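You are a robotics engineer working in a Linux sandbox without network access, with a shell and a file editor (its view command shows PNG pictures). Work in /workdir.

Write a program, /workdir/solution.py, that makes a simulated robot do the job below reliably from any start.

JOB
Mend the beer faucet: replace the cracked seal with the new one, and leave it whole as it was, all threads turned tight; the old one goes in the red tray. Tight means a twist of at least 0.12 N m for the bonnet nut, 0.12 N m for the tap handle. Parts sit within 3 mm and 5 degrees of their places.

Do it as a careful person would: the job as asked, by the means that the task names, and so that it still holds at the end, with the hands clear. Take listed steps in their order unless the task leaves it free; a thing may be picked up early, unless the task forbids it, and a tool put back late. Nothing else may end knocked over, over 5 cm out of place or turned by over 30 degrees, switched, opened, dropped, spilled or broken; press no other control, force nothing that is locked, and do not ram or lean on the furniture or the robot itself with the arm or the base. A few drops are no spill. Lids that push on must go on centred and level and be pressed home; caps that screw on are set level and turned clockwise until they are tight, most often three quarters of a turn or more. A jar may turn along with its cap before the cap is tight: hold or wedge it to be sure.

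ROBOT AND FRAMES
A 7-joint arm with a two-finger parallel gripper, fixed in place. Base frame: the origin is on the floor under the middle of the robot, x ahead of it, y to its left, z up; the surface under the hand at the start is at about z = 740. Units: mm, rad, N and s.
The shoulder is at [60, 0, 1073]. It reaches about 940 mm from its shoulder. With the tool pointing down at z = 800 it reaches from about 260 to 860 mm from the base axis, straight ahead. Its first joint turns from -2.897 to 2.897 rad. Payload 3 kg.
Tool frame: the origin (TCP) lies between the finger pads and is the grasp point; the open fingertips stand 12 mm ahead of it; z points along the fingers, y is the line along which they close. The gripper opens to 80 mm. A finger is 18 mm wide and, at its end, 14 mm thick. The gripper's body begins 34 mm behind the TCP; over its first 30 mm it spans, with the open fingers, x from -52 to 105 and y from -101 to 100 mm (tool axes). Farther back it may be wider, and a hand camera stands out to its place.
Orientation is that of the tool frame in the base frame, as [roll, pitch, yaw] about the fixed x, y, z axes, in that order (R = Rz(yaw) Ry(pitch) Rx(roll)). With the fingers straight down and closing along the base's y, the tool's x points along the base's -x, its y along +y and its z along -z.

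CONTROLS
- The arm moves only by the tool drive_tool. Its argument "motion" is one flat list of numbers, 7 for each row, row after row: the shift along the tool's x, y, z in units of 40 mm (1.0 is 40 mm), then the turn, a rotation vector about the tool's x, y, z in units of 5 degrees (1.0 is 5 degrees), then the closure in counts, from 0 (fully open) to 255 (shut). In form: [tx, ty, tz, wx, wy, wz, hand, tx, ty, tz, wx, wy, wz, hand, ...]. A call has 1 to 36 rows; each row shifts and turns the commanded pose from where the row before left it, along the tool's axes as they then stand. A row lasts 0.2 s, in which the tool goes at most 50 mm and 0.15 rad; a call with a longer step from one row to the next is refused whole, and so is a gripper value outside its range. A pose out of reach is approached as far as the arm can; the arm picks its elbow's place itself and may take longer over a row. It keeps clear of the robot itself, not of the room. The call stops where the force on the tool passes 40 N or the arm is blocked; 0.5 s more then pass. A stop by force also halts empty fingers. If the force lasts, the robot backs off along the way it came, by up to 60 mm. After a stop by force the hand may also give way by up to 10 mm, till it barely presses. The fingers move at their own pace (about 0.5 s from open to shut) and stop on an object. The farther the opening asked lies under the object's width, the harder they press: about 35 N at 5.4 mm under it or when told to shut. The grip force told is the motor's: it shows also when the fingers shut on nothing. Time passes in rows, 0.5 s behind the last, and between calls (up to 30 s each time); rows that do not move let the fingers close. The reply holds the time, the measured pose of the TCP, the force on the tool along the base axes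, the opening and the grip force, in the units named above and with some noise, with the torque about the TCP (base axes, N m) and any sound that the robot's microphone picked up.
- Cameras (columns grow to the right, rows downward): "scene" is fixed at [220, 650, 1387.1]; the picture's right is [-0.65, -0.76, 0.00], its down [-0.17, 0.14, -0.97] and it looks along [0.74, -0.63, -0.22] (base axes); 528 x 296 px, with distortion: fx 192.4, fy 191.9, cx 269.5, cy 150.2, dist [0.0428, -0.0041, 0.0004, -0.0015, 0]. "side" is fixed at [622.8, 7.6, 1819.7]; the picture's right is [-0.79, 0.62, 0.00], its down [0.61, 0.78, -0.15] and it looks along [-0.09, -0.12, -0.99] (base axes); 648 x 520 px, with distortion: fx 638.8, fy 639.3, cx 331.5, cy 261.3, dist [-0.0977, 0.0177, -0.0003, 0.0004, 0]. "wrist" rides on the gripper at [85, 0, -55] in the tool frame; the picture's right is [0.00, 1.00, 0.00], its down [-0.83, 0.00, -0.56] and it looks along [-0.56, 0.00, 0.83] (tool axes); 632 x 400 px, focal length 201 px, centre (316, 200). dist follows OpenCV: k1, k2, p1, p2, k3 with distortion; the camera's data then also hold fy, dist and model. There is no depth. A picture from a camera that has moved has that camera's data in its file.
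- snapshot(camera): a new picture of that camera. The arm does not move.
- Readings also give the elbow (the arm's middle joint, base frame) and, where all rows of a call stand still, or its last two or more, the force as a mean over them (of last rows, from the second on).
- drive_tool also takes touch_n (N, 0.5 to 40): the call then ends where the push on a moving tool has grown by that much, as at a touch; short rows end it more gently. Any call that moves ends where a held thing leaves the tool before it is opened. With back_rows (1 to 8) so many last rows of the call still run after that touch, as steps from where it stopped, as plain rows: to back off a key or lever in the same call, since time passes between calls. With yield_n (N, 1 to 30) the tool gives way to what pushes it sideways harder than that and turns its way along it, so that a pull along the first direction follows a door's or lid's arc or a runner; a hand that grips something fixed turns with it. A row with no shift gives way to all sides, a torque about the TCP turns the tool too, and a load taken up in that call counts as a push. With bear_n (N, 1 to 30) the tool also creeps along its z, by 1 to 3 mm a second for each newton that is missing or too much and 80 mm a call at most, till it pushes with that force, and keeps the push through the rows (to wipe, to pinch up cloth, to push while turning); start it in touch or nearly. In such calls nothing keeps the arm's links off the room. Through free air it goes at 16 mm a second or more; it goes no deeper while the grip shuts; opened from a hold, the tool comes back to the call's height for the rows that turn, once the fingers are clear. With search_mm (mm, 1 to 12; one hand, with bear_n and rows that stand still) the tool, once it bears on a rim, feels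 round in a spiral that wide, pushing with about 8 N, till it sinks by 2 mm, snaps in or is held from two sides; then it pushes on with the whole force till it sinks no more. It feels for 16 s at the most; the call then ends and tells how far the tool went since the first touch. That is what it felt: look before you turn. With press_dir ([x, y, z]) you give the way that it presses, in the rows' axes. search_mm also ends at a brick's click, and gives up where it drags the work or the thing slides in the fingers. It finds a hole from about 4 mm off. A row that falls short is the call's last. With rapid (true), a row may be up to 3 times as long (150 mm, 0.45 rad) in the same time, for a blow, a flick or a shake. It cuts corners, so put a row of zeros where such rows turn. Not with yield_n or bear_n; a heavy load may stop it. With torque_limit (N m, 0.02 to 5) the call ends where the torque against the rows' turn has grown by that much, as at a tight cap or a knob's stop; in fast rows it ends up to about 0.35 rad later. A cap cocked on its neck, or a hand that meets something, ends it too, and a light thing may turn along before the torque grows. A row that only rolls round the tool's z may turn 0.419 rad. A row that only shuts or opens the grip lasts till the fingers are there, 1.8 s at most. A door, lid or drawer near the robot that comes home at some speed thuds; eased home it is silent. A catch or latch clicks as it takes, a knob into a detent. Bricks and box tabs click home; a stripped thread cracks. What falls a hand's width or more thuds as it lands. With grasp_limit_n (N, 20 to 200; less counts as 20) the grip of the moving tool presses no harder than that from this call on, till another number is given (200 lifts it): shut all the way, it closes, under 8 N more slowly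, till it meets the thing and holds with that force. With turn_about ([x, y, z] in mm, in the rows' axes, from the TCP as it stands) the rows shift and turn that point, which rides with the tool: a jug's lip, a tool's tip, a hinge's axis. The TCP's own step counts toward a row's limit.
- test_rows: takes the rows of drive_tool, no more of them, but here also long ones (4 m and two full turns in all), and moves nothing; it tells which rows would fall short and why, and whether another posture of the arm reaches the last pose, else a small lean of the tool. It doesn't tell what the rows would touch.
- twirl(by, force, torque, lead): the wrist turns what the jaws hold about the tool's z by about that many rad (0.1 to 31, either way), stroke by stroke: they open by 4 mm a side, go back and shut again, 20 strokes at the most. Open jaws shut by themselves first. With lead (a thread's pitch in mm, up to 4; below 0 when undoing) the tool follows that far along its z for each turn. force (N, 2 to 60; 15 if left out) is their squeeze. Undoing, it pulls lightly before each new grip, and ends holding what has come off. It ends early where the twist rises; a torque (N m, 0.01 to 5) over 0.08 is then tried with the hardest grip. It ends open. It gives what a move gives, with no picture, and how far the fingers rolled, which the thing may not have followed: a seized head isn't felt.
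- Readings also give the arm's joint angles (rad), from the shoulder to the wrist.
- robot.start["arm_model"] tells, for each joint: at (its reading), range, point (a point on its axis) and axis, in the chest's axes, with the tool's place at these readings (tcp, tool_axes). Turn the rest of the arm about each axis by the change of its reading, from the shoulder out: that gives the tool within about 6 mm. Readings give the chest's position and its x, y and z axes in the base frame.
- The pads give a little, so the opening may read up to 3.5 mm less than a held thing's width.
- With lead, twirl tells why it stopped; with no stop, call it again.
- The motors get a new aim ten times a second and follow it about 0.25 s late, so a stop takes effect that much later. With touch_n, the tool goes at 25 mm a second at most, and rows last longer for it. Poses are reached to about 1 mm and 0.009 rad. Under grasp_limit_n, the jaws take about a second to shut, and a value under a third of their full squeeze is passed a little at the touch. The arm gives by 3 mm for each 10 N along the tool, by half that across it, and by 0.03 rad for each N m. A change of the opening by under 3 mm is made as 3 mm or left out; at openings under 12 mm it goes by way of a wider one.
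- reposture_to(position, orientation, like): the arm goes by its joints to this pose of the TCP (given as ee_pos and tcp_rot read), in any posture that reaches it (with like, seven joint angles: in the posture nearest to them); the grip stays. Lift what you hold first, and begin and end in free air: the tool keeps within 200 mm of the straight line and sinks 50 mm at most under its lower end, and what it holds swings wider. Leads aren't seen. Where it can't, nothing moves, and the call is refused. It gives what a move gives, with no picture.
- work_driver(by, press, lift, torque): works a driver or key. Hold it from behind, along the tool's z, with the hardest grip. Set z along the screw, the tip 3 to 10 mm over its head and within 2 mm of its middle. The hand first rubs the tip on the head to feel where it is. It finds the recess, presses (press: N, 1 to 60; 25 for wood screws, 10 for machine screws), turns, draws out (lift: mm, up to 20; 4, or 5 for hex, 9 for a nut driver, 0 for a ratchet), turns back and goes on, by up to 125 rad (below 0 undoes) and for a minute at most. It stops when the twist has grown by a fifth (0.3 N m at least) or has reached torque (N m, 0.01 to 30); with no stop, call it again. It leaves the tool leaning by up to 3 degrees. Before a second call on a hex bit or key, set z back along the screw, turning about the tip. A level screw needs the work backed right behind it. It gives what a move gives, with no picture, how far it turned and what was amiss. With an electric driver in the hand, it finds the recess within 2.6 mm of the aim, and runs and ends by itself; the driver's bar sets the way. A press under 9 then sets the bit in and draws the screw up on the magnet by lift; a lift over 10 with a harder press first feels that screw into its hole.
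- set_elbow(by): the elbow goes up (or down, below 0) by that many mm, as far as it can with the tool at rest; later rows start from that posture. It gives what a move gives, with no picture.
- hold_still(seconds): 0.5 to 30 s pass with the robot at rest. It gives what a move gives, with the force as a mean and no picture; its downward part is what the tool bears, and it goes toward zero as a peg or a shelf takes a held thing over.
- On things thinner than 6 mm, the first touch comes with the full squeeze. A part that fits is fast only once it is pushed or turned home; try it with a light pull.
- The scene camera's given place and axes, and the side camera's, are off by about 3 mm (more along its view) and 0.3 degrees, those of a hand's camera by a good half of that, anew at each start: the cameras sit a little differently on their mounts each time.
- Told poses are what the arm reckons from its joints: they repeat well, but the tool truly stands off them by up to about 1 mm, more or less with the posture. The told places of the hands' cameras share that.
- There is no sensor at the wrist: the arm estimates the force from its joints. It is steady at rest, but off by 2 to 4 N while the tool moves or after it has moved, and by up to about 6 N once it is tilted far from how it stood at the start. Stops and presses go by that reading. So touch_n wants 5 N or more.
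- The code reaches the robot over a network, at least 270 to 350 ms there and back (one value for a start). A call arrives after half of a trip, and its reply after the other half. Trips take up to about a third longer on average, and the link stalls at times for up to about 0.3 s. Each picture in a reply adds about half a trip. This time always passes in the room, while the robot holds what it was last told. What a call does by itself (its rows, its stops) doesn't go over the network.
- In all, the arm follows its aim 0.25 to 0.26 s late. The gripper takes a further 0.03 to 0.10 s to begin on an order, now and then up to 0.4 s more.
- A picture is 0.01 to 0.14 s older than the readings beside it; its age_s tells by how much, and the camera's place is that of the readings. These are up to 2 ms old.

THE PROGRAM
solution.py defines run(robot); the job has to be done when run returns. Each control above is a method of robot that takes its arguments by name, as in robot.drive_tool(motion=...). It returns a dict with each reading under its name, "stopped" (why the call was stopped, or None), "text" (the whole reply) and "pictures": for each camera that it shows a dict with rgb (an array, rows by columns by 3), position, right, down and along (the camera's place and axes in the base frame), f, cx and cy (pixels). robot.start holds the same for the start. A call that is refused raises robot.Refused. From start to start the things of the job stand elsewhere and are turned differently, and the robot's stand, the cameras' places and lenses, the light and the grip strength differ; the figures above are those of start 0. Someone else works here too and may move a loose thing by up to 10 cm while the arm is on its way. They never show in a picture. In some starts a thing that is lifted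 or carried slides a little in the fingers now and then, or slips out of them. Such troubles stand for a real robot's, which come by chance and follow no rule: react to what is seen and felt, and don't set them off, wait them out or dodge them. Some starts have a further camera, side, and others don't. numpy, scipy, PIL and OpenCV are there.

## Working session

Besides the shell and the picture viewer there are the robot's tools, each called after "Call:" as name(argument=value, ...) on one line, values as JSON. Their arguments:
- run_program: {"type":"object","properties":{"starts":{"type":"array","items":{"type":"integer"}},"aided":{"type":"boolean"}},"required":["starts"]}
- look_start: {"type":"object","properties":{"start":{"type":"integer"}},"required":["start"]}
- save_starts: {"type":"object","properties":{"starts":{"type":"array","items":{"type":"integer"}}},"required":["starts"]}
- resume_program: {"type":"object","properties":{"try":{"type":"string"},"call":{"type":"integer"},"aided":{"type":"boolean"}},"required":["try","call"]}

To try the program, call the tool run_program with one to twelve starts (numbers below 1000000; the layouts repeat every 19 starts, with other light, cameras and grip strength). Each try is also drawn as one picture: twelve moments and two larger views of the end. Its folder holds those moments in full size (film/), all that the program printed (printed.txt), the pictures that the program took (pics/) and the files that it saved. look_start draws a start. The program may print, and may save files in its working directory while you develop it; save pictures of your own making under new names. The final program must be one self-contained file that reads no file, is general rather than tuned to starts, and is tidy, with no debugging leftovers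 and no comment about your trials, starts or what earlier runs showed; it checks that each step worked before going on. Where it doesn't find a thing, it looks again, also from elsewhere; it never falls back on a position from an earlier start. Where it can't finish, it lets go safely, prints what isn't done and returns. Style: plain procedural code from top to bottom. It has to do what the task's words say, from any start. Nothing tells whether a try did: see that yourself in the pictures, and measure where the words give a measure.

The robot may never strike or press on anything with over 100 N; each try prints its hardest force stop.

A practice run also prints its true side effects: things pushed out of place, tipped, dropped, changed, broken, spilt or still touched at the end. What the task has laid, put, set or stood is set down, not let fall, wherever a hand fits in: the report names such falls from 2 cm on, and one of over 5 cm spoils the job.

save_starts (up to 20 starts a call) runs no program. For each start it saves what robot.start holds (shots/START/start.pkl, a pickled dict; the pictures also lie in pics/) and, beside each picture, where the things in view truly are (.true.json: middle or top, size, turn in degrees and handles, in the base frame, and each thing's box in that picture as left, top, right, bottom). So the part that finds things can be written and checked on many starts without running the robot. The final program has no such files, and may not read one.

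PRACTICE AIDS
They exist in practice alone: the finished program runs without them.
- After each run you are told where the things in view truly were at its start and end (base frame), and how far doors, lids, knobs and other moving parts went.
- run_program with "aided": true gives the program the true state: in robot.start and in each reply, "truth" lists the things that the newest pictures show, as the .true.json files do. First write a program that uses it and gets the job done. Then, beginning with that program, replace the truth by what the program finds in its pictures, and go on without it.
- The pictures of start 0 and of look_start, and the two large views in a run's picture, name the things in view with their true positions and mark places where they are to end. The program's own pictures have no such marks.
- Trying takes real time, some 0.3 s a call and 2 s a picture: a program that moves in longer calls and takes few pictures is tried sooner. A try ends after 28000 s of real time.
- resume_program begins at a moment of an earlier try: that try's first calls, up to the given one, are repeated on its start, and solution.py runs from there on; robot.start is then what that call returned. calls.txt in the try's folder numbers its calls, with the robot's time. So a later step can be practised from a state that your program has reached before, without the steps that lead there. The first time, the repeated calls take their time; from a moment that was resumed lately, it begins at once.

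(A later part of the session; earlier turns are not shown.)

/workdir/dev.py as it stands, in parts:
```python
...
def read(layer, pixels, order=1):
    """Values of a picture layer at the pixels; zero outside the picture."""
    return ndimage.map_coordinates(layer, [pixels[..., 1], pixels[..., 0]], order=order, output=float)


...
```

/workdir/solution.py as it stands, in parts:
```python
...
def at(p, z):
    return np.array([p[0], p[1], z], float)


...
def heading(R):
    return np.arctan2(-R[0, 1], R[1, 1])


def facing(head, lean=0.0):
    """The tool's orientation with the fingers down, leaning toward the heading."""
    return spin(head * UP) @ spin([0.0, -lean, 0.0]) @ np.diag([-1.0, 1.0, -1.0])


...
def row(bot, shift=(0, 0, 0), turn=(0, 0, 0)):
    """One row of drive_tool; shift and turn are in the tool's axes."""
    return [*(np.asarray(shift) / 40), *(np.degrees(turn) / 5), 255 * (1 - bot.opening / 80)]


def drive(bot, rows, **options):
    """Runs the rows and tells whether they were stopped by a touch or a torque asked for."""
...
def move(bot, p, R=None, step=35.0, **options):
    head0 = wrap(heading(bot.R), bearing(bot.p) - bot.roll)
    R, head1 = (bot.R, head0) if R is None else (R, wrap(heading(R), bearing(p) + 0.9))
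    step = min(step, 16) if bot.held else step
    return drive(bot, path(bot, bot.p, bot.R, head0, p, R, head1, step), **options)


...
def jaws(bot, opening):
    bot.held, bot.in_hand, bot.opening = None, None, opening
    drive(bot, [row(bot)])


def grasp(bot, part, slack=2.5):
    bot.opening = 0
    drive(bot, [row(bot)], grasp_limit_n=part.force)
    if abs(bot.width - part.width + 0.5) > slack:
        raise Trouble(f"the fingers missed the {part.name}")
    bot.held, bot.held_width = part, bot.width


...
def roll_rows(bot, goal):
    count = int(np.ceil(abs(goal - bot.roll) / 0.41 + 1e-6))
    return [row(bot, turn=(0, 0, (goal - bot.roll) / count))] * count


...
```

Call:
run_program(starts=[700,701,702,703,704,705,706,707,708,709,710,711])

```text
start 700: the program ran to its end; ended at 833 s after 514 calls; force stops 0; side effects: none; picture: runs/073_start700/film.png
truly, at the start (base frame, mm): new seal middle [523.0, 660.0, 750.0], turned 102.0 degrees; bonnet nut middle [605.0, 410.0, 857.0], turned -90.0 degrees; tap handle middle [605.0, 410.0, 923.0], turned -90.0 degrees; faucet scrap top [565.0, 185.0, 744.0], turned -90.0 degrees
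truly, at the end (base frame, mm): new seal middle [609.0, 412.0, 859.0], turned 83.0 degrees; bonnet nut middle [608.0, 412.0, 858.0], turned 118.0 degrees; tap handle middle [608.0, 412.0, 924.0], turned 107.0 degrees; cracked seal middle [569.0, 182.0, 748.0], turned -59.0 degrees; faucet scrap top [565.0, 185.0, 744.0], turned -90.0 degrees; beer faucet middle [608.0, 387.0, 819.0], turned -91.0 degrees; faucet leaflet middle [794.0, 451.0, 873.0], turned -90.0 degrees; red tray middle [565.0, 185.0, 752.0], turned -90.0 degrees; bar mat middle [504.0, 645.0, 743.0], turned -84.0 degrees; table football ball middle [723.0, 159.0, 761.0], turned -162.0 degrees; odds dish middle [723.0, 159.0, 749.0], turned -72.0 degrees
The faucet is mended.

start 701: the program ran to its end; ended at 886 s after 516 calls; force stops 0; side effects: none; picture: runs/073_start701/film.png
truly, at the start (base frame, mm): new seal middle [38.0, 649.0, 750.0], turned 151.0 degrees; bonnet nut middle [279.0, 647.0, 857.0], turned -45.0 degrees; tap handle middle [279.0, 647.0, 923.0], turned -45.0 degrees; faucet scrap top [410.0, 460.0, 744.0], turned -45.0 degrees; beer faucet middle [297.0, 629.0, 819.0], turned -45.0 degrees
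truly, at the end (base frame, mm): new seal middle [279.0, 648.0, 859.0], turned 103.0 degrees; bonnet nut middle [280.0, 648.0, 857.0], turned 164.0 degrees; tap handle middle [280.0, 648.0, 924.0], turned -175.0 degrees; cracked seal middle [412.0, 463.0, 748.0], turned -14.0 degrees; faucet scrap top [410.0, 460.0, 744.0], turned -45.0 degrees; beer faucet middle [297.0, 630.0, 819.0], turned -46.0 degrees; faucet leaflet middle [404.0, 802.0, 873.0], turned -44.0 degrees; red tray middle [410.0, 460.0, 752.0], turned -45.0 degrees; bar mat middle [45.0, 747.0, 743.0], turned -42.0 degrees; table football ball middle [564.0, 539.0, 761.0], turned -154.0 degrees; odds dish middle [564.0, 539.0, 749.0], turned -64.0 degrees
The faucet is mended.

start 702: the program ran to its end; ended at 860 s after 510 calls; force stops 0; side effects: none; picture: runs/073_start702/film.png
truly, at the start (base frame, mm): new seal middle [408.0, 621.0, 750.0], turned -99.0 degrees; bonnet nut middle [505.0, 360.0, 857.0], turned -90.0 degrees; tap handle middle [505.0, 360.0, 923.0], turned -90.0 degrees; faucet scrap top [465.0, 135.0, 744.0], turned -90.0 degrees
truly, at the end (base frame, mm): new seal middle [508.0, 362.0, 859.0], turned -153.0 degrees; bonnet nut middle [508.0, 362.0, 858.0], turned 110.0 degrees; tap handle middle [508.0, 362.0, 924.0], turned 152.0 degrees; cracked seal middle [471.0, 137.0, 748.0], turned -50.0 degrees; faucet scrap top [465.0, 135.0, 744.0], turned -90.0 degrees; beer faucet middle [508.0, 337.0, 819.0], turned -90.0 degrees; faucet leaflet middle [692.0, 373.0, 873.0], turned -90.0 degrees; bar mat middle [463.0, 578.0, 743.0], turned -80.0 degrees; red tray middle [465.0, 135.0, 752.0], turned -90.0 degrees; table football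 ball middle [570.0, 70.0, 761.0], turned 176.0 degrees; odds dish middle [570.0, 70.0, 749.0], turned -94.0 degrees
The faucet is mended.

start 703: the program ran to its end; ended at 846 s after 507 calls; force stops 0; side effects: none; picture: runs/073_start703/film.png
truly, at the start (base frame, mm): new seal middle [702.0, 25.0, 750.0], turned 121.0 degrees; bonnet nut middle [647.0, -138.0, 857.0], turned -135.0 degrees; tap handle middle [647.0, -138.0, 923.0], turned -135.0 degrees; faucet scrap top [460.0, -269.0, 744.0], turned -135.0 degrees
truly, at the end (base frame, mm): new seal middle [649.0, -138.0, 859.0], turned 84.0 degrees; bonnet nut middle [648.0, -138.0, 858.0], turned 38.0 degrees; tap handle middle [648.0, -138.0, 924.0], turned 90.0 degrees; cracked seal middle [464.0, -272.0, 748.0], turned -90.0 degrees; faucet scrap top [460.0, -269.0, 744.0], turned -135.0 degrees; beer faucet middle [630.0, -155.0, 819.0], turned -135.0 degrees; faucet leaflet middle [810.0, -251.0, 873.0], turned -134.0 degrees; red tray middle [460.0, -269.0, 752.0], turned -135.0 degrees; table football ball middle [536.0, -371.0, 761.0], turned 125.0 degrees; bar mat middle [774.0, 69.0, 743.0], turned -140.0 degrees; odds dish middle [536.0, -371.0, 749.0], turned -145.0 degrees
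The faucet is mended.

start 704: the program ran to its end; ended at 866 s after 526 calls; force stops 0; side effects: none; picture: runs/073_start704/film.png
truly, at the start (base frame, mm): new seal middle [129.0, 460.0, 744.0], turned 71.0 degrees; bonnet nut middle [209.0, 576.0, 857.0], turned -45.0 degrees; tap handle middle [209.0, 576.0, 923.0], turned -45.0 degrees; faucet scrap top [339.0, 389.0, 744.0], turned -45.0 degrees
truly, at the end (base frame, mm): new seal middle [209.0, 578.0, 859.0], turned 34.0 degrees; bonnet nut middle [209.0, 578.0, 858.0], turned 145.0 degrees; tap handle middle [209.0, 578.0, 924.0], turned -171.0 degrees; cracked seal middle [346.0, 397.0, 748.0], turned 11.0 degrees; faucet scrap top [339.0, 389.0, 744.0], turned -45.0 degrees; beer faucet middle [226.0, 560.0, 819.0], turned -45.0 degrees; faucet leaflet middle [363.0, 731.0, 873.0], turned -45.0 degrees; bar mat middle [46.0, 697.0, 743.0], turned -45.0 degrees; table football ball middle [417.0, 453.0, 761.0], turned -134.0 degrees; red tray middle [339.0, 389.0, 752.0], turned -45.0 degrees; odds dish middle [417.0, 453.0, 749.0], turned -44.0 degrees
The faucet is mended.

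start 705: the program ran to its end; ended at 882 s after 510 calls; force stops 0; side effects: none; picture: runs/073_start705/film.png
truly, at the start (base frame, mm): new seal middle [164.0, 462.0, 744.0], turned -121.0 degrees; bonnet nut middle [244.0, 612.0, 857.0], turned -45.0 degrees; tap handle middle [244.0, 612.0, 923.0], turned -45.0 degrees; faucet scrap top [375.0, 424.0, 744.0], turned -45.0 degrees
truly, at the end (base frame, mm): new seal middle [245.0, 614.0, 859.0], turned -154.0 degrees; bonnet nut middle [245.0, 614.0, 858.0], turned -163.0 degrees; tap handle middle [245.0, 614.0, 924.0], turned -174.0 degrees; cracked seal middle [369.0, 430.0, 748.0], turned -2.0 degrees; faucet scrap top [375.0, 424.0, 744.0], turned -45.0 degrees; beer faucet middle [262.0, 596.0, 819.0], turned -46.0 degrees; faucet leaflet middle [364.0, 762.0, 873.0], turned -43.0 degrees; bar mat middle [81.0, 732.0, 743.0], turned -45.0 degrees; red tray middle [375.0, 424.0, 752.0], turned -45.0 degrees; table football ball middle [477.0, 373.0, 761.0], turned -142.0 degrees
The faucet is mended.

start 706: the program ran to its end; ended at 889 s after 537 calls; force stops 0; side effects: none; picture: runs/073_start706/film.png
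truly, at the start (base frame, mm): new seal middle [48.0, 604.0, 744.0], turned -143.0 degrees; bonnet nut middle [173.0, 612.0, 857.0], turned -45.0 degrees; tap handle middle [173.0, 612.0, 923.0], turned -45.0 degrees; faucet scrap top [304.0, 424.0, 744.0], turned -45.0 degrees
truly, at the end (base frame, mm): new seal middle [173.0, 615.0, 859.0], turned 106.0 degrees; bonnet nut middle [173.0, 615.0, 858.0], turned 178.0 degrees; tap handle middle [173.0, 615.0, 924.0], turned 175.0 degrees; cracked seal middle [307.0, 428.0, 748.0], turned -1.0 degrees; faucet scrap top [304.0, 424.0, 744.0], turned -45.0 degrees; beer faucet middle [190.0, 597.0, 819.0], turned -45.0 degrees; faucet leaflet middle [301.0, 790.0, 873.0], turned -45.0 degrees; bar mat middle [11.0, 732.0, 743.0], turned -45.0 degrees; red tray middle [304.0, 424.0, 752.0], turned -45.0 degrees; table football ball middle [467.0, 447.0, 761.0], turned -133.0 degrees
The faucet is mended.

start 707: the program ran to its end; ended at 893 s after 506 calls; force stops 0; side effects: none; picture: runs/073_start707/film.png
truly, at the start (base frame, mm): new seal middle [163.0, 579.0, 744.0], turned 172.0 degrees; bonnet nut middle [279.0, 647.0, 857.0], turned -45.0 degrees; tap handle middle [279.0, 647.0, 923.0], turned -45.0 degrees; faucet scrap top [410.0, 460.0, 744.0], turned -45.0 degrees
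truly, at the end (base frame, mm): new seal middle [280.0, 649.0, 859.0], turned 137.0 degrees; bonnet nut middle [279.0, 648.0, 858.0], turned -168.0 degrees; tap handle middle [279.0, 648.0, 924.0], turned -176.0 degrees; cracked seal middle [415.0, 468.0, 748.0], turned -3.0 degrees; faucet scrap top [410.0, 460.0, 744.0], turned -45.0 degrees; beer faucet middle [297.0, 631.0, 819.0], turned -45.0 degrees; faucet leaflet middle [419.0, 785.0, 873.0], turned -42.0 degrees; bar mat middle [117.0, 767.0, 743.0], turned -45.0 degrees; red tray middle [410.0, 460.0, 752.0], turned -45.0 degrees; table football ball middle [546.0, 440.0, 761.0], turned -116.0 degrees
The faucet is mended.

start 708: the program ran to its end; ended at 1018 s after 594 calls; force stops 0; side effects: none; picture: runs/073_start708/film.png
truly, at the start (base frame, mm): new seal middle [437.0, 537.0, 750.0], turned 169.0 degrees; bonnet nut middle [555.0, 310.0, 857.0], turned -90.0 degrees; tap handle middle [555.0, 310.0, 923.0], turned -90.0 degrees; faucet scrap top [515.0, 85.0, 744.0], turned -90.0 degrees; red tray middle [515.0, 85.0, 752.0], turned -90.0 degrees; beer faucet middle [555.0, 285.0, 819.0], turned -90.0 degrees
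truly, at the end (base frame, mm): new seal middle [559.0, 311.0, 859.0], turned 118.0 degrees; bonnet nut middle [558.0, 311.0, 858.0], turned 63.0 degrees; tap handle middle [558.0, 311.0, 924.0], turned 160.0 degrees; cracked seal middle [515.0, 87.0, 748.0], turned -55.0 degrees; faucet scrap top [515.0, 85.0, 744.0], turned -90.0 degrees; beer faucet middle [558.0, 286.0, 819.0], turned -91.0 degrees; faucet leaflet middle [762.0, 370.0, 873.0], turned -91.0 degrees; red tray middle [515.0, 85.0, 752.0], turned -90.0 degrees; bar mat middle [458.0, 517.0, 743.0], turned -79.0 degrees; table football ball middle [714.0, 75.0, 761.0], turned -154.0 degrees; odds dish middle [714.0, 75.0, 749.0], turned -64.0 degrees
Trying to fit the new seal: the new seal slipped out of the fingers.
Trying to screw the bonnet nut tight: the bonnet nut slipped out of the fingers.
The faucet is mended.

start 709: the program ran to its end; ended at 852 s after 513 calls; force stops 0; side effects: none; picture: runs/073_start709/film.png
truly, at the start (base frame, mm): new seal middle [113.0, 636.0, 744.0], turned -68.0 degrees; bonnet nut middle [315.0, 682.0, 857.0], turned -45.0 degrees; tap handle middle [315.0, 682.0, 923.0], turned -45.0 degrees; faucet scrap top [445.0, 495.0, 744.0], turned -45.0 degrees
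truly, at the end (base frame, mm): new seal middle [316.0, 683.0, 859.0], turned -109.0 degrees; bonnet nut middle [315.0, 683.0, 858.0], turned -145.0 degrees; tap handle middle [315.0, 683.0, 924.0], turned 11.0 degrees; cracked seal middle [448.0, 499.0, 748.0], turned -3.0 degrees; faucet scrap top [445.0, 495.0, 744.0], turned -45.0 degrees; beer faucet middle [333.0, 665.0, 819.0], turned -46.0 degrees; faucet leaflet middle [464.0, 835.0, 873.0], turned -45.0 degrees; bar mat middle [152.0, 803.0, 743.0], turned -45.0 degrees; red tray middle [445.0, 495.0, 752.0], turned -45.0 degrees; table football ball middle [586.0, 508.0, 761.0], turned -109.0 degrees; odds dish middle [586.0, 508.0, 749.0], turned -19.0 degrees
The faucet is mended.

start 710: the program ran to its end; ended at 907 s after 528 calls; force stops 0; side effects: none; picture: runs/073_start710/film.png
truly, at the start (base frame, mm): new seal middle [132.0, 800.0, 750.0], turned -111.0 degrees; bonnet nut middle [244.0, 682.0, 857.0], turned -45.0 degrees; tap handle middle [244.0, 682.0, 923.0], turned -45.0 degrees; faucet scrap top [375.0, 495.0, 744.0], turned -45.0 degrees
truly, at the end (base frame, mm): new seal middle [244.0, 684.0, 859.0], turned -123.0 degrees; bonnet nut middle [244.0, 683.0, 857.0], turned 177.0 degrees; tap handle middle [244.0, 683.0, 924.0], turned 164.0 degrees; cracked seal middle [375.0, 498.0, 748.0], turned -2.0 degrees; faucet scrap top [375.0, 495.0, 744.0], turned -45.0 degrees; beer faucet middle [262.0, 666.0, 819.0], turned -45.0 degrees; faucet leaflet middle [372.0, 838.0, 873.0], turned -42.0 degrees; bar mat middle [50.0, 788.0, 743.0], turned -31.0 degrees; red tray middle [375.0, 495.0, 752.0], turned -45.0 degrees; table football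 ball middle [541.0, 613.0, 761.0], turned -143.0 degrees; odds dish middle [541.0, 613.0, 749.0], turned -53.0 degrees
The faucet is mended.

start 711: the program ran to its end; ended at 863 s after 487 calls; force stops 0; side effects: none; picture: runs/073_start711/film.png
truly, at the start (base frame, mm): new seal middle [390.0, 279.0, 744.0], turned 152.0 degrees; bonnet nut middle [505.0, 260.0, 857.0], turned -90.0 degrees; tap handle middle [505.0, 260.0, 923.0], turned -90.0 degrees; faucet scrap top [465.0, 35.0, 744.0], turned -90.0 degrees
truly, at the end (base frame, mm): new seal middle [507.0, 260.0, 859.0], turned 134.0 degrees; bonnet nut middle [506.0, 261.0, 858.0], turned -130.0 degrees; tap handle middle [506.0, 261.0, 924.0], turned -170.0 degrees; cracked seal middle [473.0, 33.0, 748.0], turned -51.0 degrees; faucet scrap top [465.0, 35.0, 744.0], turned -90.0 degrees; beer faucet middle [506.0, 236.0, 819.0], turned -90.0 degrees; faucet leaflet middle [700.0, 326.0, 873.0], turned -90.0 degrees; bar mat middle [475.0, 460.0, 743.0], turned -90.0 degrees; red tray middle [465.0, 35.0, 752.0], turned -90.0 degrees; table football ball middle [580.0, -35.0, 761.0], turned 168.0 degrees; odds dish middle [580.0, -35.0, 749.0], turned -102.0 degrees
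The faucet is mended.
```

View /workdir/runs/073_start708/film.png

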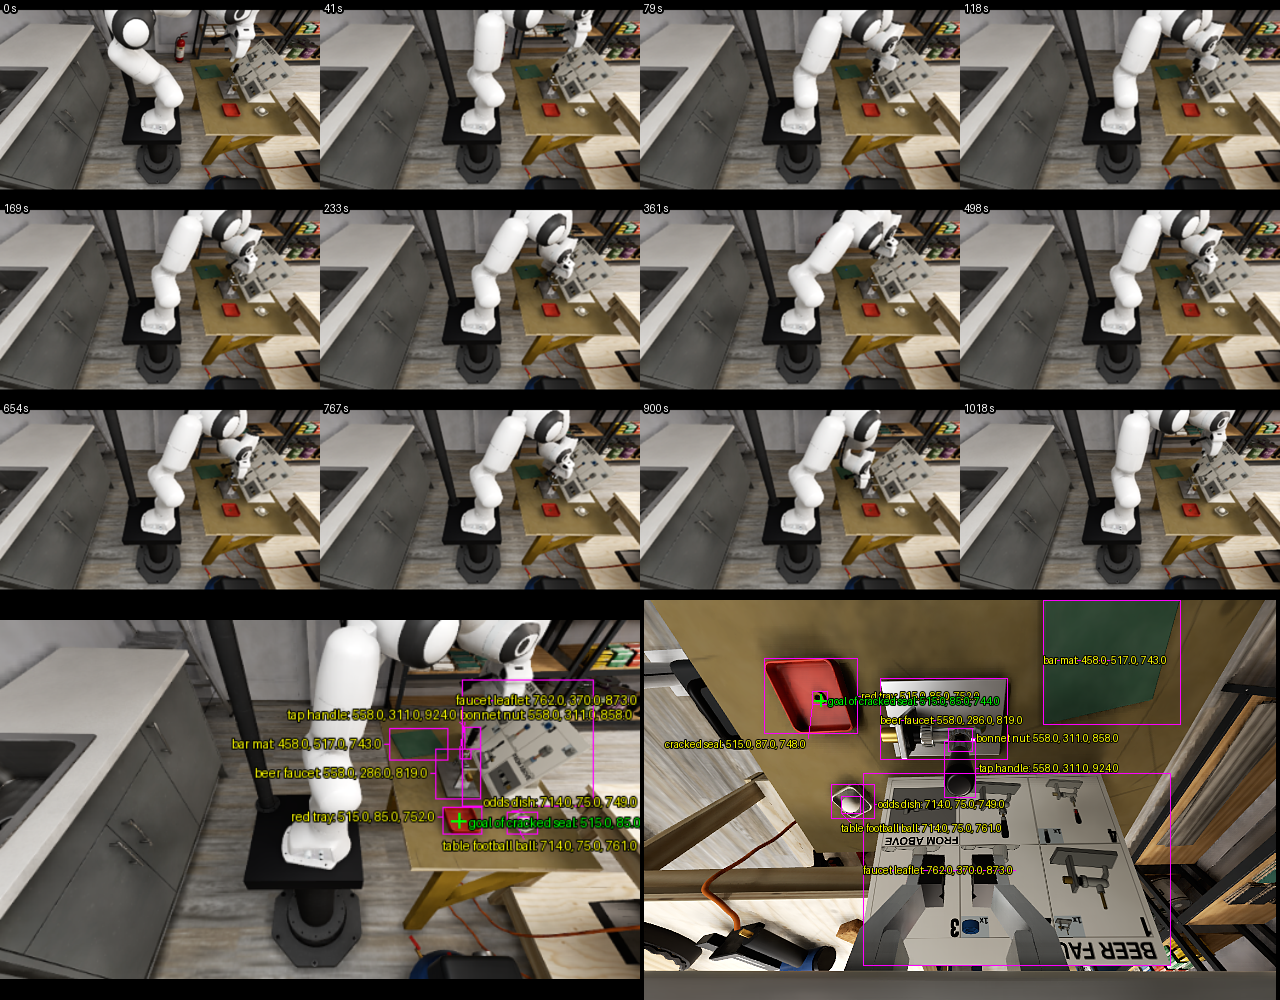

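```bash
cd /workdir && head -c 1500 runs/073_start708/calls.txt; echo; grep -n -i "torque" runs/073_start708/calls.txt | cut -c1-260 | tail -12; ls runs/073_start708
```

```text
1 0.2 s test_rows
2 2.1 s drive_tool
3 3.1 s drive_tool
4 3.4 s snapshot
5 5.5 s drive_tool
6 5.9 s snapshot
7 8.2 s drive_tool
8 8.6 s snapshot
9 10.8 s drive_tool
10 11.2 s snapshot
11 15.0 s drive_tool
12 15.3 s snapshot
13 20.6 s drive_tool
14 20.9 s snapshot
15 24.2 s drive_tool
16 24.6 s snapshot
17 27.8 s drive_tool
18 28.1 s snapshot
19 30.5 s drive_tool
20 31.0 s snapshot
21 33.2 s drive_tool
22 33.6 s snapshot
23 35.9 s drive_tool
24 36.2 s snapshot
25 40.6 s drive_tool
26 42.2 s drive_tool
27 42.6 s snapshot
28 44.4 s drive_tool
29 45.5 s drive_tool
30 46.6 s drive_tool
31 47.7 s drive_tool
32 48.8 s drive_tool
33 50.6 s drive_tool
34 53.5 s drive_tool
35 54.7 s drive_tool
36 56.0 s drive_tool
37 57.1 s drive_tool
38 58.5 s drive_tool
39 59.5 s drive_tool
40 60.6 s drive_tool
41 61.7 s drive_tool
42 62.8 s drive_tool
43 64.1 s drive_tool
44 66.8 s drive_tool
45 68.0 s drive_tool
46 69.2 s drive_tool
47 70.5 s drive_tool
48 73.1 s drive_tool
49 74.2 s drive_tool
50 75.2 s drive_tool
51 76.6 s drive_tool
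52 79.2 s drive_tool
53 80.5 s drive_tool
54 81.6 s drive_tool
55 83.7 s drive_tool
56 86.4 s drive_tool
57 87.5 s drive_tool
58 88.6 s drive_tool
59 90.3 s drive_tool
60 93.1 s drive_tool
61 94.5 s drive_tool
62 95.5 s drive_tool
63 96.5 s drive_tool
64 99.2 s drive_tool
65 100.2 s drive_tool
66 101.4 s drive_tool
67 102.6 s drive_tool
68 105.3 s drive_tool
69 106.5 s drive_tool
70 107.6 s drive_tool
71 109.7 s drive_tool
72 112.3 s drive_tool
73 113.5 s drive_tool

calls.txt
film
film.png
pics
printed.txt
solution.py
```

```bash
cd /workdir && python3 - <<'E'
import glob,re
for f in sorted(glob.glob('runs/065_*/trace.txt')):
    L=open(f).read().split('\n')
    out=[]
    for i,l in enumerate(L):
        if l.startswith('## tight'):
            tz=[re.search(r'Tz(\S+)',x).group(1) for x in L[max(0,i-14):i] if 'torque grew' in x]
            out.append(l[9:]+' '+str(tz))
    print(f.split('/')[1],out)
E
grep -h "torque grew" runs/065_start524/trace.txt | cut -c1-330 | tail -4
```

```text
065_start524 ["bonnet nut 0.26 ['0.2', '0.05']", "tap handle 0.69 ['0.03', '0.18']"]
065_start525 ["bonnet nut -0.31 ['-0.03', '0.01']", "tap handle 0.37 ['0.13', '0.06']"]
065_start526 ["bonnet nut 0.14 ['0.04', '-0.21']", "tap handle 0.21 ['-0.11', '-0.12']"]
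065_start527 []
065_start528 ["bonnet nut 0.01 ['0.05', '-0.09']", "tap handle 0.26 ['0.05', '0.02']"]
065_start529 ["bonnet nut 0.04 ['0.15', '0.21']", "tap handle 0.16 ['0.24', '0.22']"]
065_start530 ["bonnet nut 0.18 ['0.12', '0.23']", "tap handle 0.21 ['0.12', '0.24']"]
065_start531 ["bonnet nut 0.31 ['0.05', '0.0']", "tap handle 0.37 ['0.05', '0.08']"]
065_start532 ["bonnet nut -0.18 ['-0.04', '0.08']", "tap handle 0.22 ['-0.07', '-0.15']"]
065_start533 ["bonnet nut -0.02 ['-0.11', '-0.08']", "tap handle 0.32 ['0.03', '-0.03']"]
065_start534 ["bonnet nut 0.13 ['0.01', '0.23']", "tap handle 0.27 ['0.02', '0.11']"]
065_start535 ["bonnet nut 0.13 ['0.07', '0.09']", "tap handle 0.23 ['0.14', '0.0']"]
    t701.8 p[505.1, 310.6, 866.4] r[-3.14, -0.002, -0.751] F[-0.4, 2.9, 1.6] Tz0.2 w27.4 q7 -1.117 stopped in row 7: the torque grew by the amount asked; the commanded pose is now the measured one
    t710.1 p[506.0, 311.0, 866.8] r[-3.134, 0.002, 0.836] F[0.5, 3.0, 1.3] Tz0.05 w27.4 q7 -2.634 stopped in row 3: the torque grew by the amount asked; the commanded pose is now the measured one
    t844.0 p[505.6, 311.3, 937.6] r[-3.14, 0.002, -1.934] F[2.0, -0.5, -0.5] Tz0.03 w23.8 q7 -0.122 stopped in row 8: the torque grew by the amount asked; the commanded pose is now the measured one
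    t852.5 p[505.8, 311.2, 938.4] r[3.14, -0.002, 0.925] F[-0.5, -0.7, 0.5] Tz0.18 w24.1 q7 -2.744 stopped in row 2: the torque grew by the amount asked; the commanded pose is now the measured one
```

Call:
run_program(starts=[712,713,714,715,716,717,718,719,720,721,722,723])

```text
start 712: the program ran to its end; ended at 834 s after 503 calls; force stops 0; side effects: none; picture: runs/074_start712/film.png
truly, at the start (base frame, mm): new seal middle [187.0, 685.0, 750.0], turned -144.0 degrees; bonnet nut middle [350.0, 647.0, 857.0], turned -45.0 degrees; tap handle middle [350.0, 647.0, 923.0], turned -45.0 degrees; faucet scrap top [481.0, 460.0, 744.0], turned -45.0 degrees
truly, at the end (base frame, mm): new seal middle [351.0, 648.0, 859.0], turned -175.0 degrees; bonnet nut middle [350.0, 648.0, 858.0], turned -149.0 degrees; tap handle middle [350.0, 648.0, 924.0], turned -167.0 degrees; cracked seal middle [484.0, 466.0, 748.0], turned -85.0 degrees; faucet scrap top [481.0, 460.0, 744.0], turned -45.0 degrees; beer faucet middle [368.0, 630.0, 819.0], turned -45.0 degrees; faucet leaflet middle [499.0, 790.0, 873.0], turned -45.0 degrees; red tray middle [481.0, 460.0, 752.0], turned -45.0 degrees; bar mat middle [144.0, 753.0, 743.0], turned -17.0 degrees; table football ball middle [637.0, 461.0, 761.0], turned -140.0 degrees
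The faucet is mended.

start 713: the program ran to its end; ended at 1058 s after 594 calls; force stops 0; side effects: none; picture: runs/074_start713/film.png
truly, at the start (base frame, mm): new seal middle [-9.0, 809.0, 750.0], turned -24.0 degrees; bonnet nut middle [173.0, 682.0, 857.0], turned -45.0 degrees; tap handle middle [173.0, 682.0, 923.0], turned -45.0 degrees; faucet scrap top [304.0, 495.0, 744.0], turned -45.0 degrees; red tray middle [304.0, 495.0, 752.0], turned -45.0 degrees
truly, at the end (base frame, mm): new seal middle [174.0, 684.0, 859.0], turned -40.0 degrees; bonnet nut middle [174.0, 684.0, 858.0], turned 168.0 degrees; tap handle middle [174.0, 684.0, 924.0], turned 179.0 degrees; cracked seal middle [307.0, 502.0, 748.0], turned 2.0 degrees; faucet scrap top [304.0, 495.0, 744.0], turned -45.0 degrees; beer faucet middle [191.0, 666.0, 819.0], turned -45.0 degrees; faucet leaflet middle [281.0, 839.0, 873.0], turned -44.0 degrees; red tray middle [304.0, 495.0, 752.0], turned -45.0 degrees; bar mat middle [-30.0, 797.0, 743.0], turned -61.0 degrees; table football ball middle [459.0, 560.0, 761.0], turned -119.0 degrees; odds dish middle [459.0, 560.0, 749.0], turned -29.0 degrees
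Trying to screw the bonnet nut tight: the bonnet nut slipped out of the fingers.
The bonnet nut has fallen over; standing it up.
Trying to screw the bonnet nut tight: the hand met something on its way down.
The bonnet nut has fallen over; standing it up.
The bonnet nut has fallen over; standing it up.
The faucet is mended.

start 714: the program ran to its end; ended at 853 s after 504 calls; force stops 0; side effects: none; picture: runs/074_start714/film.png
truly, at the start (base frame, mm): new seal middle [409.0, 295.0, 744.0], turned -54.0 degrees; bonnet nut middle [505.0, 310.0, 857.0], turned -90.0 degrees; tap handle middle [505.0, 310.0, 923.0], turned -90.0 degrees; faucet scrap top [465.0, 85.0, 744.0], turned -90.0 degrees
truly, at the end (base frame, mm): new seal middle [505.0, 311.0, 859.0], turned -59.0 degrees; bonnet nut middle [505.0, 311.0, 858.0], turned 130.0 degrees; tap handle middle [505.0, 311.0, 924.0], turned 162.0 degrees; cracked seal middle [471.0, 87.0, 748.0], turned -61.0 degrees; faucet scrap top [465.0, 85.0, 744.0], turned -90.0 degrees; beer faucet middle [505.0, 286.0, 819.0], turned -89.0 degrees; faucet leaflet middle [702.0, 328.0, 873.0], turned -90.0 degrees; bar mat middle [475.0, 510.0, 743.0], turned -90.0 degrees; red tray middle [465.0, 85.0, 752.0], turned -90.0 degrees; table football ball middle [544.0, -24.0, 761.0], turned 175.0 degrees
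The faucet is mended.

start 715: the program ran to its end; ended at 850 s after 513 calls; force stops 0; side effects: none; picture: runs/074_start715/film.png
truly, at the start (base frame, mm): new seal middle [375.0, 218.0, 744.0], turned -152.0 degrees; bonnet nut middle [505.0, 310.0, 857.0], turned -90.0 degrees; tap handle middle [505.0, 310.0, 923.0], turned -90.0 degrees; faucet scrap top [465.0, 85.0, 744.0], turned -90.0 degrees
truly, at the end (base frame, mm): new seal middle [506.0, 310.0, 859.0], turned -137.0 degrees; bonnet nut middle [506.0, 310.0, 858.0], turned 109.0 degrees; tap handle middle [506.0, 310.0, 924.0], turned -173.0 degrees; cracked seal middle [465.0, 89.0, 748.0], turned -55.0 degrees; faucet scrap top [465.0, 85.0, 744.0], turned -90.0 degrees; beer faucet middle [506.0, 285.0, 819.0], turned -91.0 degrees; faucet leaflet middle [719.0, 310.0, 873.0], turned -89.0 degrees; bar mat middle [475.0, 510.0, 743.0], turned -90.0 degrees; red tray middle [465.0, 85.0, 752.0], turned -90.0 degrees; table football ball middle [587.0, -18.0, 761.0], turned 178.0 degrees
The faucet is mended.

start 716: the program ran to its end; ended at 893 s after 508 calls; force stops 0; side effects: none; picture: runs/074_start716/film.png
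truly, at the start (base frame, mm): new seal middle [472.0, 338.0, 744.0], turned 0.0 degrees; bonnet nut middle [605.0, 260.0, 857.0], turned -90.0 degrees; tap handle middle [605.0, 260.0, 923.0], turned -90.0 degrees; faucet scrap top [565.0, 35.0, 744.0], turned -90.0 degrees
truly, at the end (base frame, mm): new seal middle [607.0, 261.0, 859.0], turned -46.0 degrees; bonnet nut middle [607.0, 261.0, 858.0], turned 113.0 degrees; tap handle middle [607.0, 261.0, 924.0], turned 144.0 degrees; cracked seal middle [571.0, 37.0, 748.0], turned -51.0 degrees; faucet scrap top [565.0, 35.0, 744.0], turned -90.0 degrees; beer faucet middle [607.0, 236.0, 819.0], turned -90.0 degrees; faucet leaflet middle [799.0, 340.0, 873.0], turned -90.0 degrees; bar mat middle [575.0, 460.0, 743.0], turned -90.0 degrees; red tray middle [565.0, 35.0, 752.0], turned -90.0 degrees; table football ball middle [675.0, -36.0, 761.0], turned 168.0 degrees; odds dish middle [675.0, -36.0, 749.0], turned -102.0 degrees
The faucet is mended.

start 717: the program ran to its end; ended at 903 s after 519 calls; force stops 0; side effects: none; picture: runs/074_start717/film.png
truly, at the start (base frame, mm): new seal middle [190.0, 659.0, 744.0], turned 115.0 degrees; bonnet nut middle [315.0, 682.0, 857.0], turned -45.0 degrees; tap handle middle [315.0, 682.0, 923.0], turned -45.0 degrees; faucet scrap top [445.0, 495.0, 744.0], turned -45.0 degrees
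truly, at the end (base frame, mm): new seal middle [315.0, 684.0, 859.0], turned -6.0 degrees; bonnet nut middle [314.0, 683.0, 858.0], turned -155.0 degrees; tap handle middle [314.0, 683.0, 924.0], turned -174.0 degrees; cracked seal middle [449.0, 500.0, 748.0], turned -17.0 degrees; faucet scrap top [445.0, 495.0, 744.0], turned -45.0 degrees; beer faucet middle [332.0, 666.0, 819.0], turned -45.0 degrees; faucet leaflet middle [455.0, 836.0, 873.0], turned -47.0 degrees; bar mat middle [152.0, 803.0, 743.0], turned -45.0 degrees; red tray middle [445.0, 495.0, 752.0], turned -45.0 degrees; table football ball middle [585.0, 513.0, 761.0], turned -137.0 degrees; odds dish middle [585.0, 513.0, 749.0], turned -47.0 degrees
The faucet is mended.

start 718: the program ran to its end; ended at 914 s after 522 calls; force stops 0; side effects: none; picture: runs/074_start718/film.png
truly, at the start (base frame, mm): new seal middle [368.0, 252.0, 744.0], turned 159.0 degrees; bonnet nut middle [555.0, 360.0, 857.0], turned -90.0 degrees; tap handle middle [555.0, 360.0, 923.0], turned -90.0 degrees; faucet scrap top [515.0, 135.0, 744.0], turned -90.0 degrees
truly, at the end (base frame, mm): new seal middle [557.0, 360.0, 859.0], turned 119.0 degrees; bonnet nut middle [557.0, 361.0, 858.0], turned 140.0 degrees; tap handle middle [557.0, 361.0, 924.0], turned 152.0 degrees; cracked seal middle [518.0, 136.0, 748.0], turned -137.0 degrees; faucet scrap top [515.0, 135.0, 744.0], turned -90.0 degrees; beer faucet middle [556.0, 336.0, 819.0], turned -91.0 degrees; faucet leaflet middle [755.0, 388.0, 873.0], turned -88.0 degrees; bar mat middle [525.0, 560.0, 743.0], turned -90.0 degrees; red tray middle [515.0, 135.0, 752.0], turned -90.0 degrees; table football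 ball middle [629.0, 26.0, 761.0], turned 177.0 degrees
The faucet is mended.

start 719: the program ran to its end; ended at 966 s after 569 calls; force stops 0; side effects: none; picture: runs/074_start719/film.png
truly, at the start (base frame, mm): new seal middle [523.0, 660.0, 750.0], turned 102.0 degrees; bonnet nut middle [605.0, 410.0, 857.0], turned -90.0 degrees; tap handle middle [605.0, 410.0, 923.0], turned -90.0 degrees; faucet scrap top [565.0, 185.0, 744.0], turned -90.0 degrees
truly, at the end (base frame, mm): new seal middle [608.0, 410.0, 859.0], turned 59.0 degrees; bonnet nut middle [607.0, 410.0, 858.0], turned 123.0 degrees; tap handle middle [607.0, 410.0, 924.0], turned 163.0 degrees; cracked seal middle [569.0, 186.0, 748.0], turned -57.0 degrees; faucet scrap top [565.0, 185.0, 744.0], turned -90.0 degrees; beer faucet middle [607.0, 385.0, 819.0], turned -91.0 degrees; faucet leaflet middle [794.0, 451.0, 873.0], turned -90.0 degrees; red tray middle [565.0, 185.0, 752.0], turned -90.0 degrees; table football ball middle [723.0, 159.0, 761.0], turned -162.0 degrees; bar mat middle [504.0, 645.0, 743.0], turned -84.0 degrees; odds dish middle [723.0, 159.0, 749.0], turned -72.0 degrees
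Trying to fit the new seal: the new seal slipped out of the fingers.
Trying to fit the new seal: the new seal slipped out of the fingers.
The faucet is mended.

start 720: the program ran to its end; ended at 851 s after 503 calls; force stops 0; side effects: none; picture: runs/074_start720/film.png
truly, at the start (base frame, mm): new seal middle [38.0, 649.0, 750.0], turned 151.0 degrees; bonnet nut middle [279.0, 647.0, 857.0], turned -45.0 degrees; tap handle middle [279.0, 647.0, 923.0], turned -45.0 degrees; faucet scrap top [410.0, 460.0, 744.0], turned -45.0 degrees
truly, at the end (base frame, mm): new seal middle [280.0, 649.0, 859.0], turned 104.0 degrees; bonnet nut middle [280.0, 648.0, 858.0], turned -177.0 degrees; tap handle middle [280.0, 648.0, 924.0], turned -168.0 degrees; cracked seal middle [412.0, 465.0, 748.0], turned -3.0 degrees; faucet scrap top [410.0, 460.0, 744.0], turned -45.0 degrees; beer faucet middle [297.0, 631.0, 819.0], turned -46.0 degrees; faucet leaflet middle [404.0, 802.0, 873.0], turned -44.0 degrees; red tray middle [410.0, 460.0, 752.0], turned -45.0 degrees; bar mat middle [45.0, 747.0, 743.0], turned -42.0 degrees; table football ball middle [564.0, 539.0, 761.0], turned -154.0 degrees; odds dish middle [564.0, 539.0, 749.0], turned -64.0 degrees
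The faucet is mended.

start 721: the program ran to its end; ended at 887 s after 501 calls; force stops 0; side effects: none; picture: runs/074_start721/film.png
truly, at the start (base frame, mm): new seal middle [408.0, 621.0, 750.0], turned -99.0 degrees; bonnet nut middle [505.0, 360.0, 857.0], turned -90.0 degrees; tap handle middle [505.0, 360.0, 923.0], turned -90.0 degrees; faucet scrap top [465.0, 135.0, 744.0], turned -90.0 degrees; beer faucet middle [505.0, 335.0, 819.0], turned -90.0 degrees
truly, at the end (base frame, mm): new seal middle [505.0, 365.0, 859.0], turned -156.0 degrees; bonnet nut middle [504.0, 365.0, 858.0], turned 104.0 degrees; tap handle middle [504.0, 365.0, 924.0], turned 3.0 degrees; cracked seal middle [471.0, 132.0, 748.0], turned -51.0 degrees; faucet scrap top [465.0, 135.0, 744.0], turned -90.0 degrees; beer faucet middle [505.0, 340.0, 819.0], turned -89.0 degrees; faucet leaflet middle [692.0, 373.0, 873.0], turned -90.0 degrees; bar mat middle [463.0, 578.0, 743.0], turned -80.0 degrees; red tray middle [465.0, 135.0, 752.0], turned -90.0 degrees; table football ball middle [570.0, 70.0, 761.0], turned 176.0 degrees; odds dish middle [570.0, 70.0, 749.0], turned -94.0 degrees
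The faucet is mended.

start 722: the program ran to its end; ended at 900 s after 517 calls; force stops 0; side effects: none; picture: runs/074_start722/film.png
truly, at the start (base frame, mm): new seal middle [702.0, 25.0, 750.0], turned 121.0 degrees; bonnet nut middle [647.0, -138.0, 857.0], turned -135.0 degrees; tap handle middle [647.0, -138.0, 923.0], turned -135.0 degrees; faucet scrap top [460.0, -269.0, 744.0], turned -135.0 degrees
truly, at the end (base frame, mm): new seal middle [650.0, -140.0, 859.0], turned 55.0 degrees; bonnet nut middle [650.0, -139.0, 858.0], turned 96.0 degrees; tap handle middle [650.0, -139.0, 924.0], turned 127.0 degrees; cracked seal middle [464.0, -271.0, 748.0], turned -94.0 degrees; faucet scrap top [460.0, -269.0, 744.0], turned -135.0 degrees; beer faucet middle [632.0, -157.0, 819.0], turned -136.0 degrees; faucet leaflet middle [810.0, -251.0, 873.0], turned -134.0 degrees; red tray middle [460.0, -269.0, 752.0], turned -135.0 degrees; table football ball middle [536.0, -371.0, 761.0], turned 125.0 degrees; bar mat middle [774.0, 69.0, 743.0], turned -140.0 degrees; odds dish middle [536.0, -371.0, 749.0], turned -145.0 degrees
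The faucet is mended.

start 723: the program ran to its end; ended at 877 s after 525 calls; force stops 0; side effects: none; picture: runs/074_start723/film.png
truly, at the start (base frame, mm): new seal middle [128.0, 461.0, 744.0], turned 71.0 degrees; bonnet nut middle [208.0, 576.0, 857.0], turned -45.0 degrees; tap handle middle [208.0, 576.0, 923.0], turned -45.0 degrees; faucet scrap top [339.0, 389.0, 744.0], turned -45.0 degrees
truly, at the end (base frame, mm): new seal middle [208.0, 578.0, 859.0], turned 35.0 degrees; bonnet nut middle [208.0, 578.0, 858.0], turned 131.0 degrees; tap handle middle [208.0, 578.0, 924.0], turned -14.0 degrees; cracked seal middle [343.0, 393.0, 748.0], turned 5.0 degrees; faucet scrap top [339.0, 389.0, 744.0], turned -45.0 degrees; beer faucet middle [225.0, 561.0, 819.0], turned -45.0 degrees; faucet leaflet middle [363.0, 731.0, 873.0], turned -45.0 degrees; bar mat middle [46.0, 697.0, 743.0], turned -45.0 degrees; table football ball middle [417.0, 453.0, 761.0], turned -134.0 degrees; red tray middle [339.0, 389.0, 752.0], turned -45.0 degrees; odds dish middle [417.0, 453.0, 749.0], turned -44.0 degrees
The faucet is mended.
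```

```bash
cd /workdir && cat > solution_probe.py <<'E'
_screw = screw
def yaws(bot):
    t = bot.robot.snapshot(camera="wrist").get("truth") or []
    return {x["name"]: x["yaw"] for x in t if x["name"] in ("bonnet nut", "tap handle", "beer faucet")}
def screw(bot, part, travel):
    _screw(bot, part, travel)
    jaws(bot, part.width + 14)
    drive(bot, roll_rows(bot, -1.4))
    move(bot, at(bot.axis, part.seat + part.grip), facing(heading(bot.R)))
    y0 = yaws(bot)
    grasp(bot, part)
    t0 = bot.robot.hold_still(seconds=2)["torque"][2]
    start = bot.roll
    stopped = drive(bot, [row(bot, turn=(0, 0, 0.01))] * 36, torque_limit=0.16)
    t1 = bot.robot.hold_still(seconds=2)["torque"][2]
    rolled = bot.roll - start
    jaws(bot, part.width + 14)
    y1 = yaws(bot)
    print("CHECK", part.name, "stopped", stopped, "rolled deg", round(np.degrees(rolled), 1), "Tz", t0, t1, {k: (y0[k], y1.get(k)) for k in y0})
E
cat cand_v9.py solution_probe.py > solution.py
```

```text
(no output)
```

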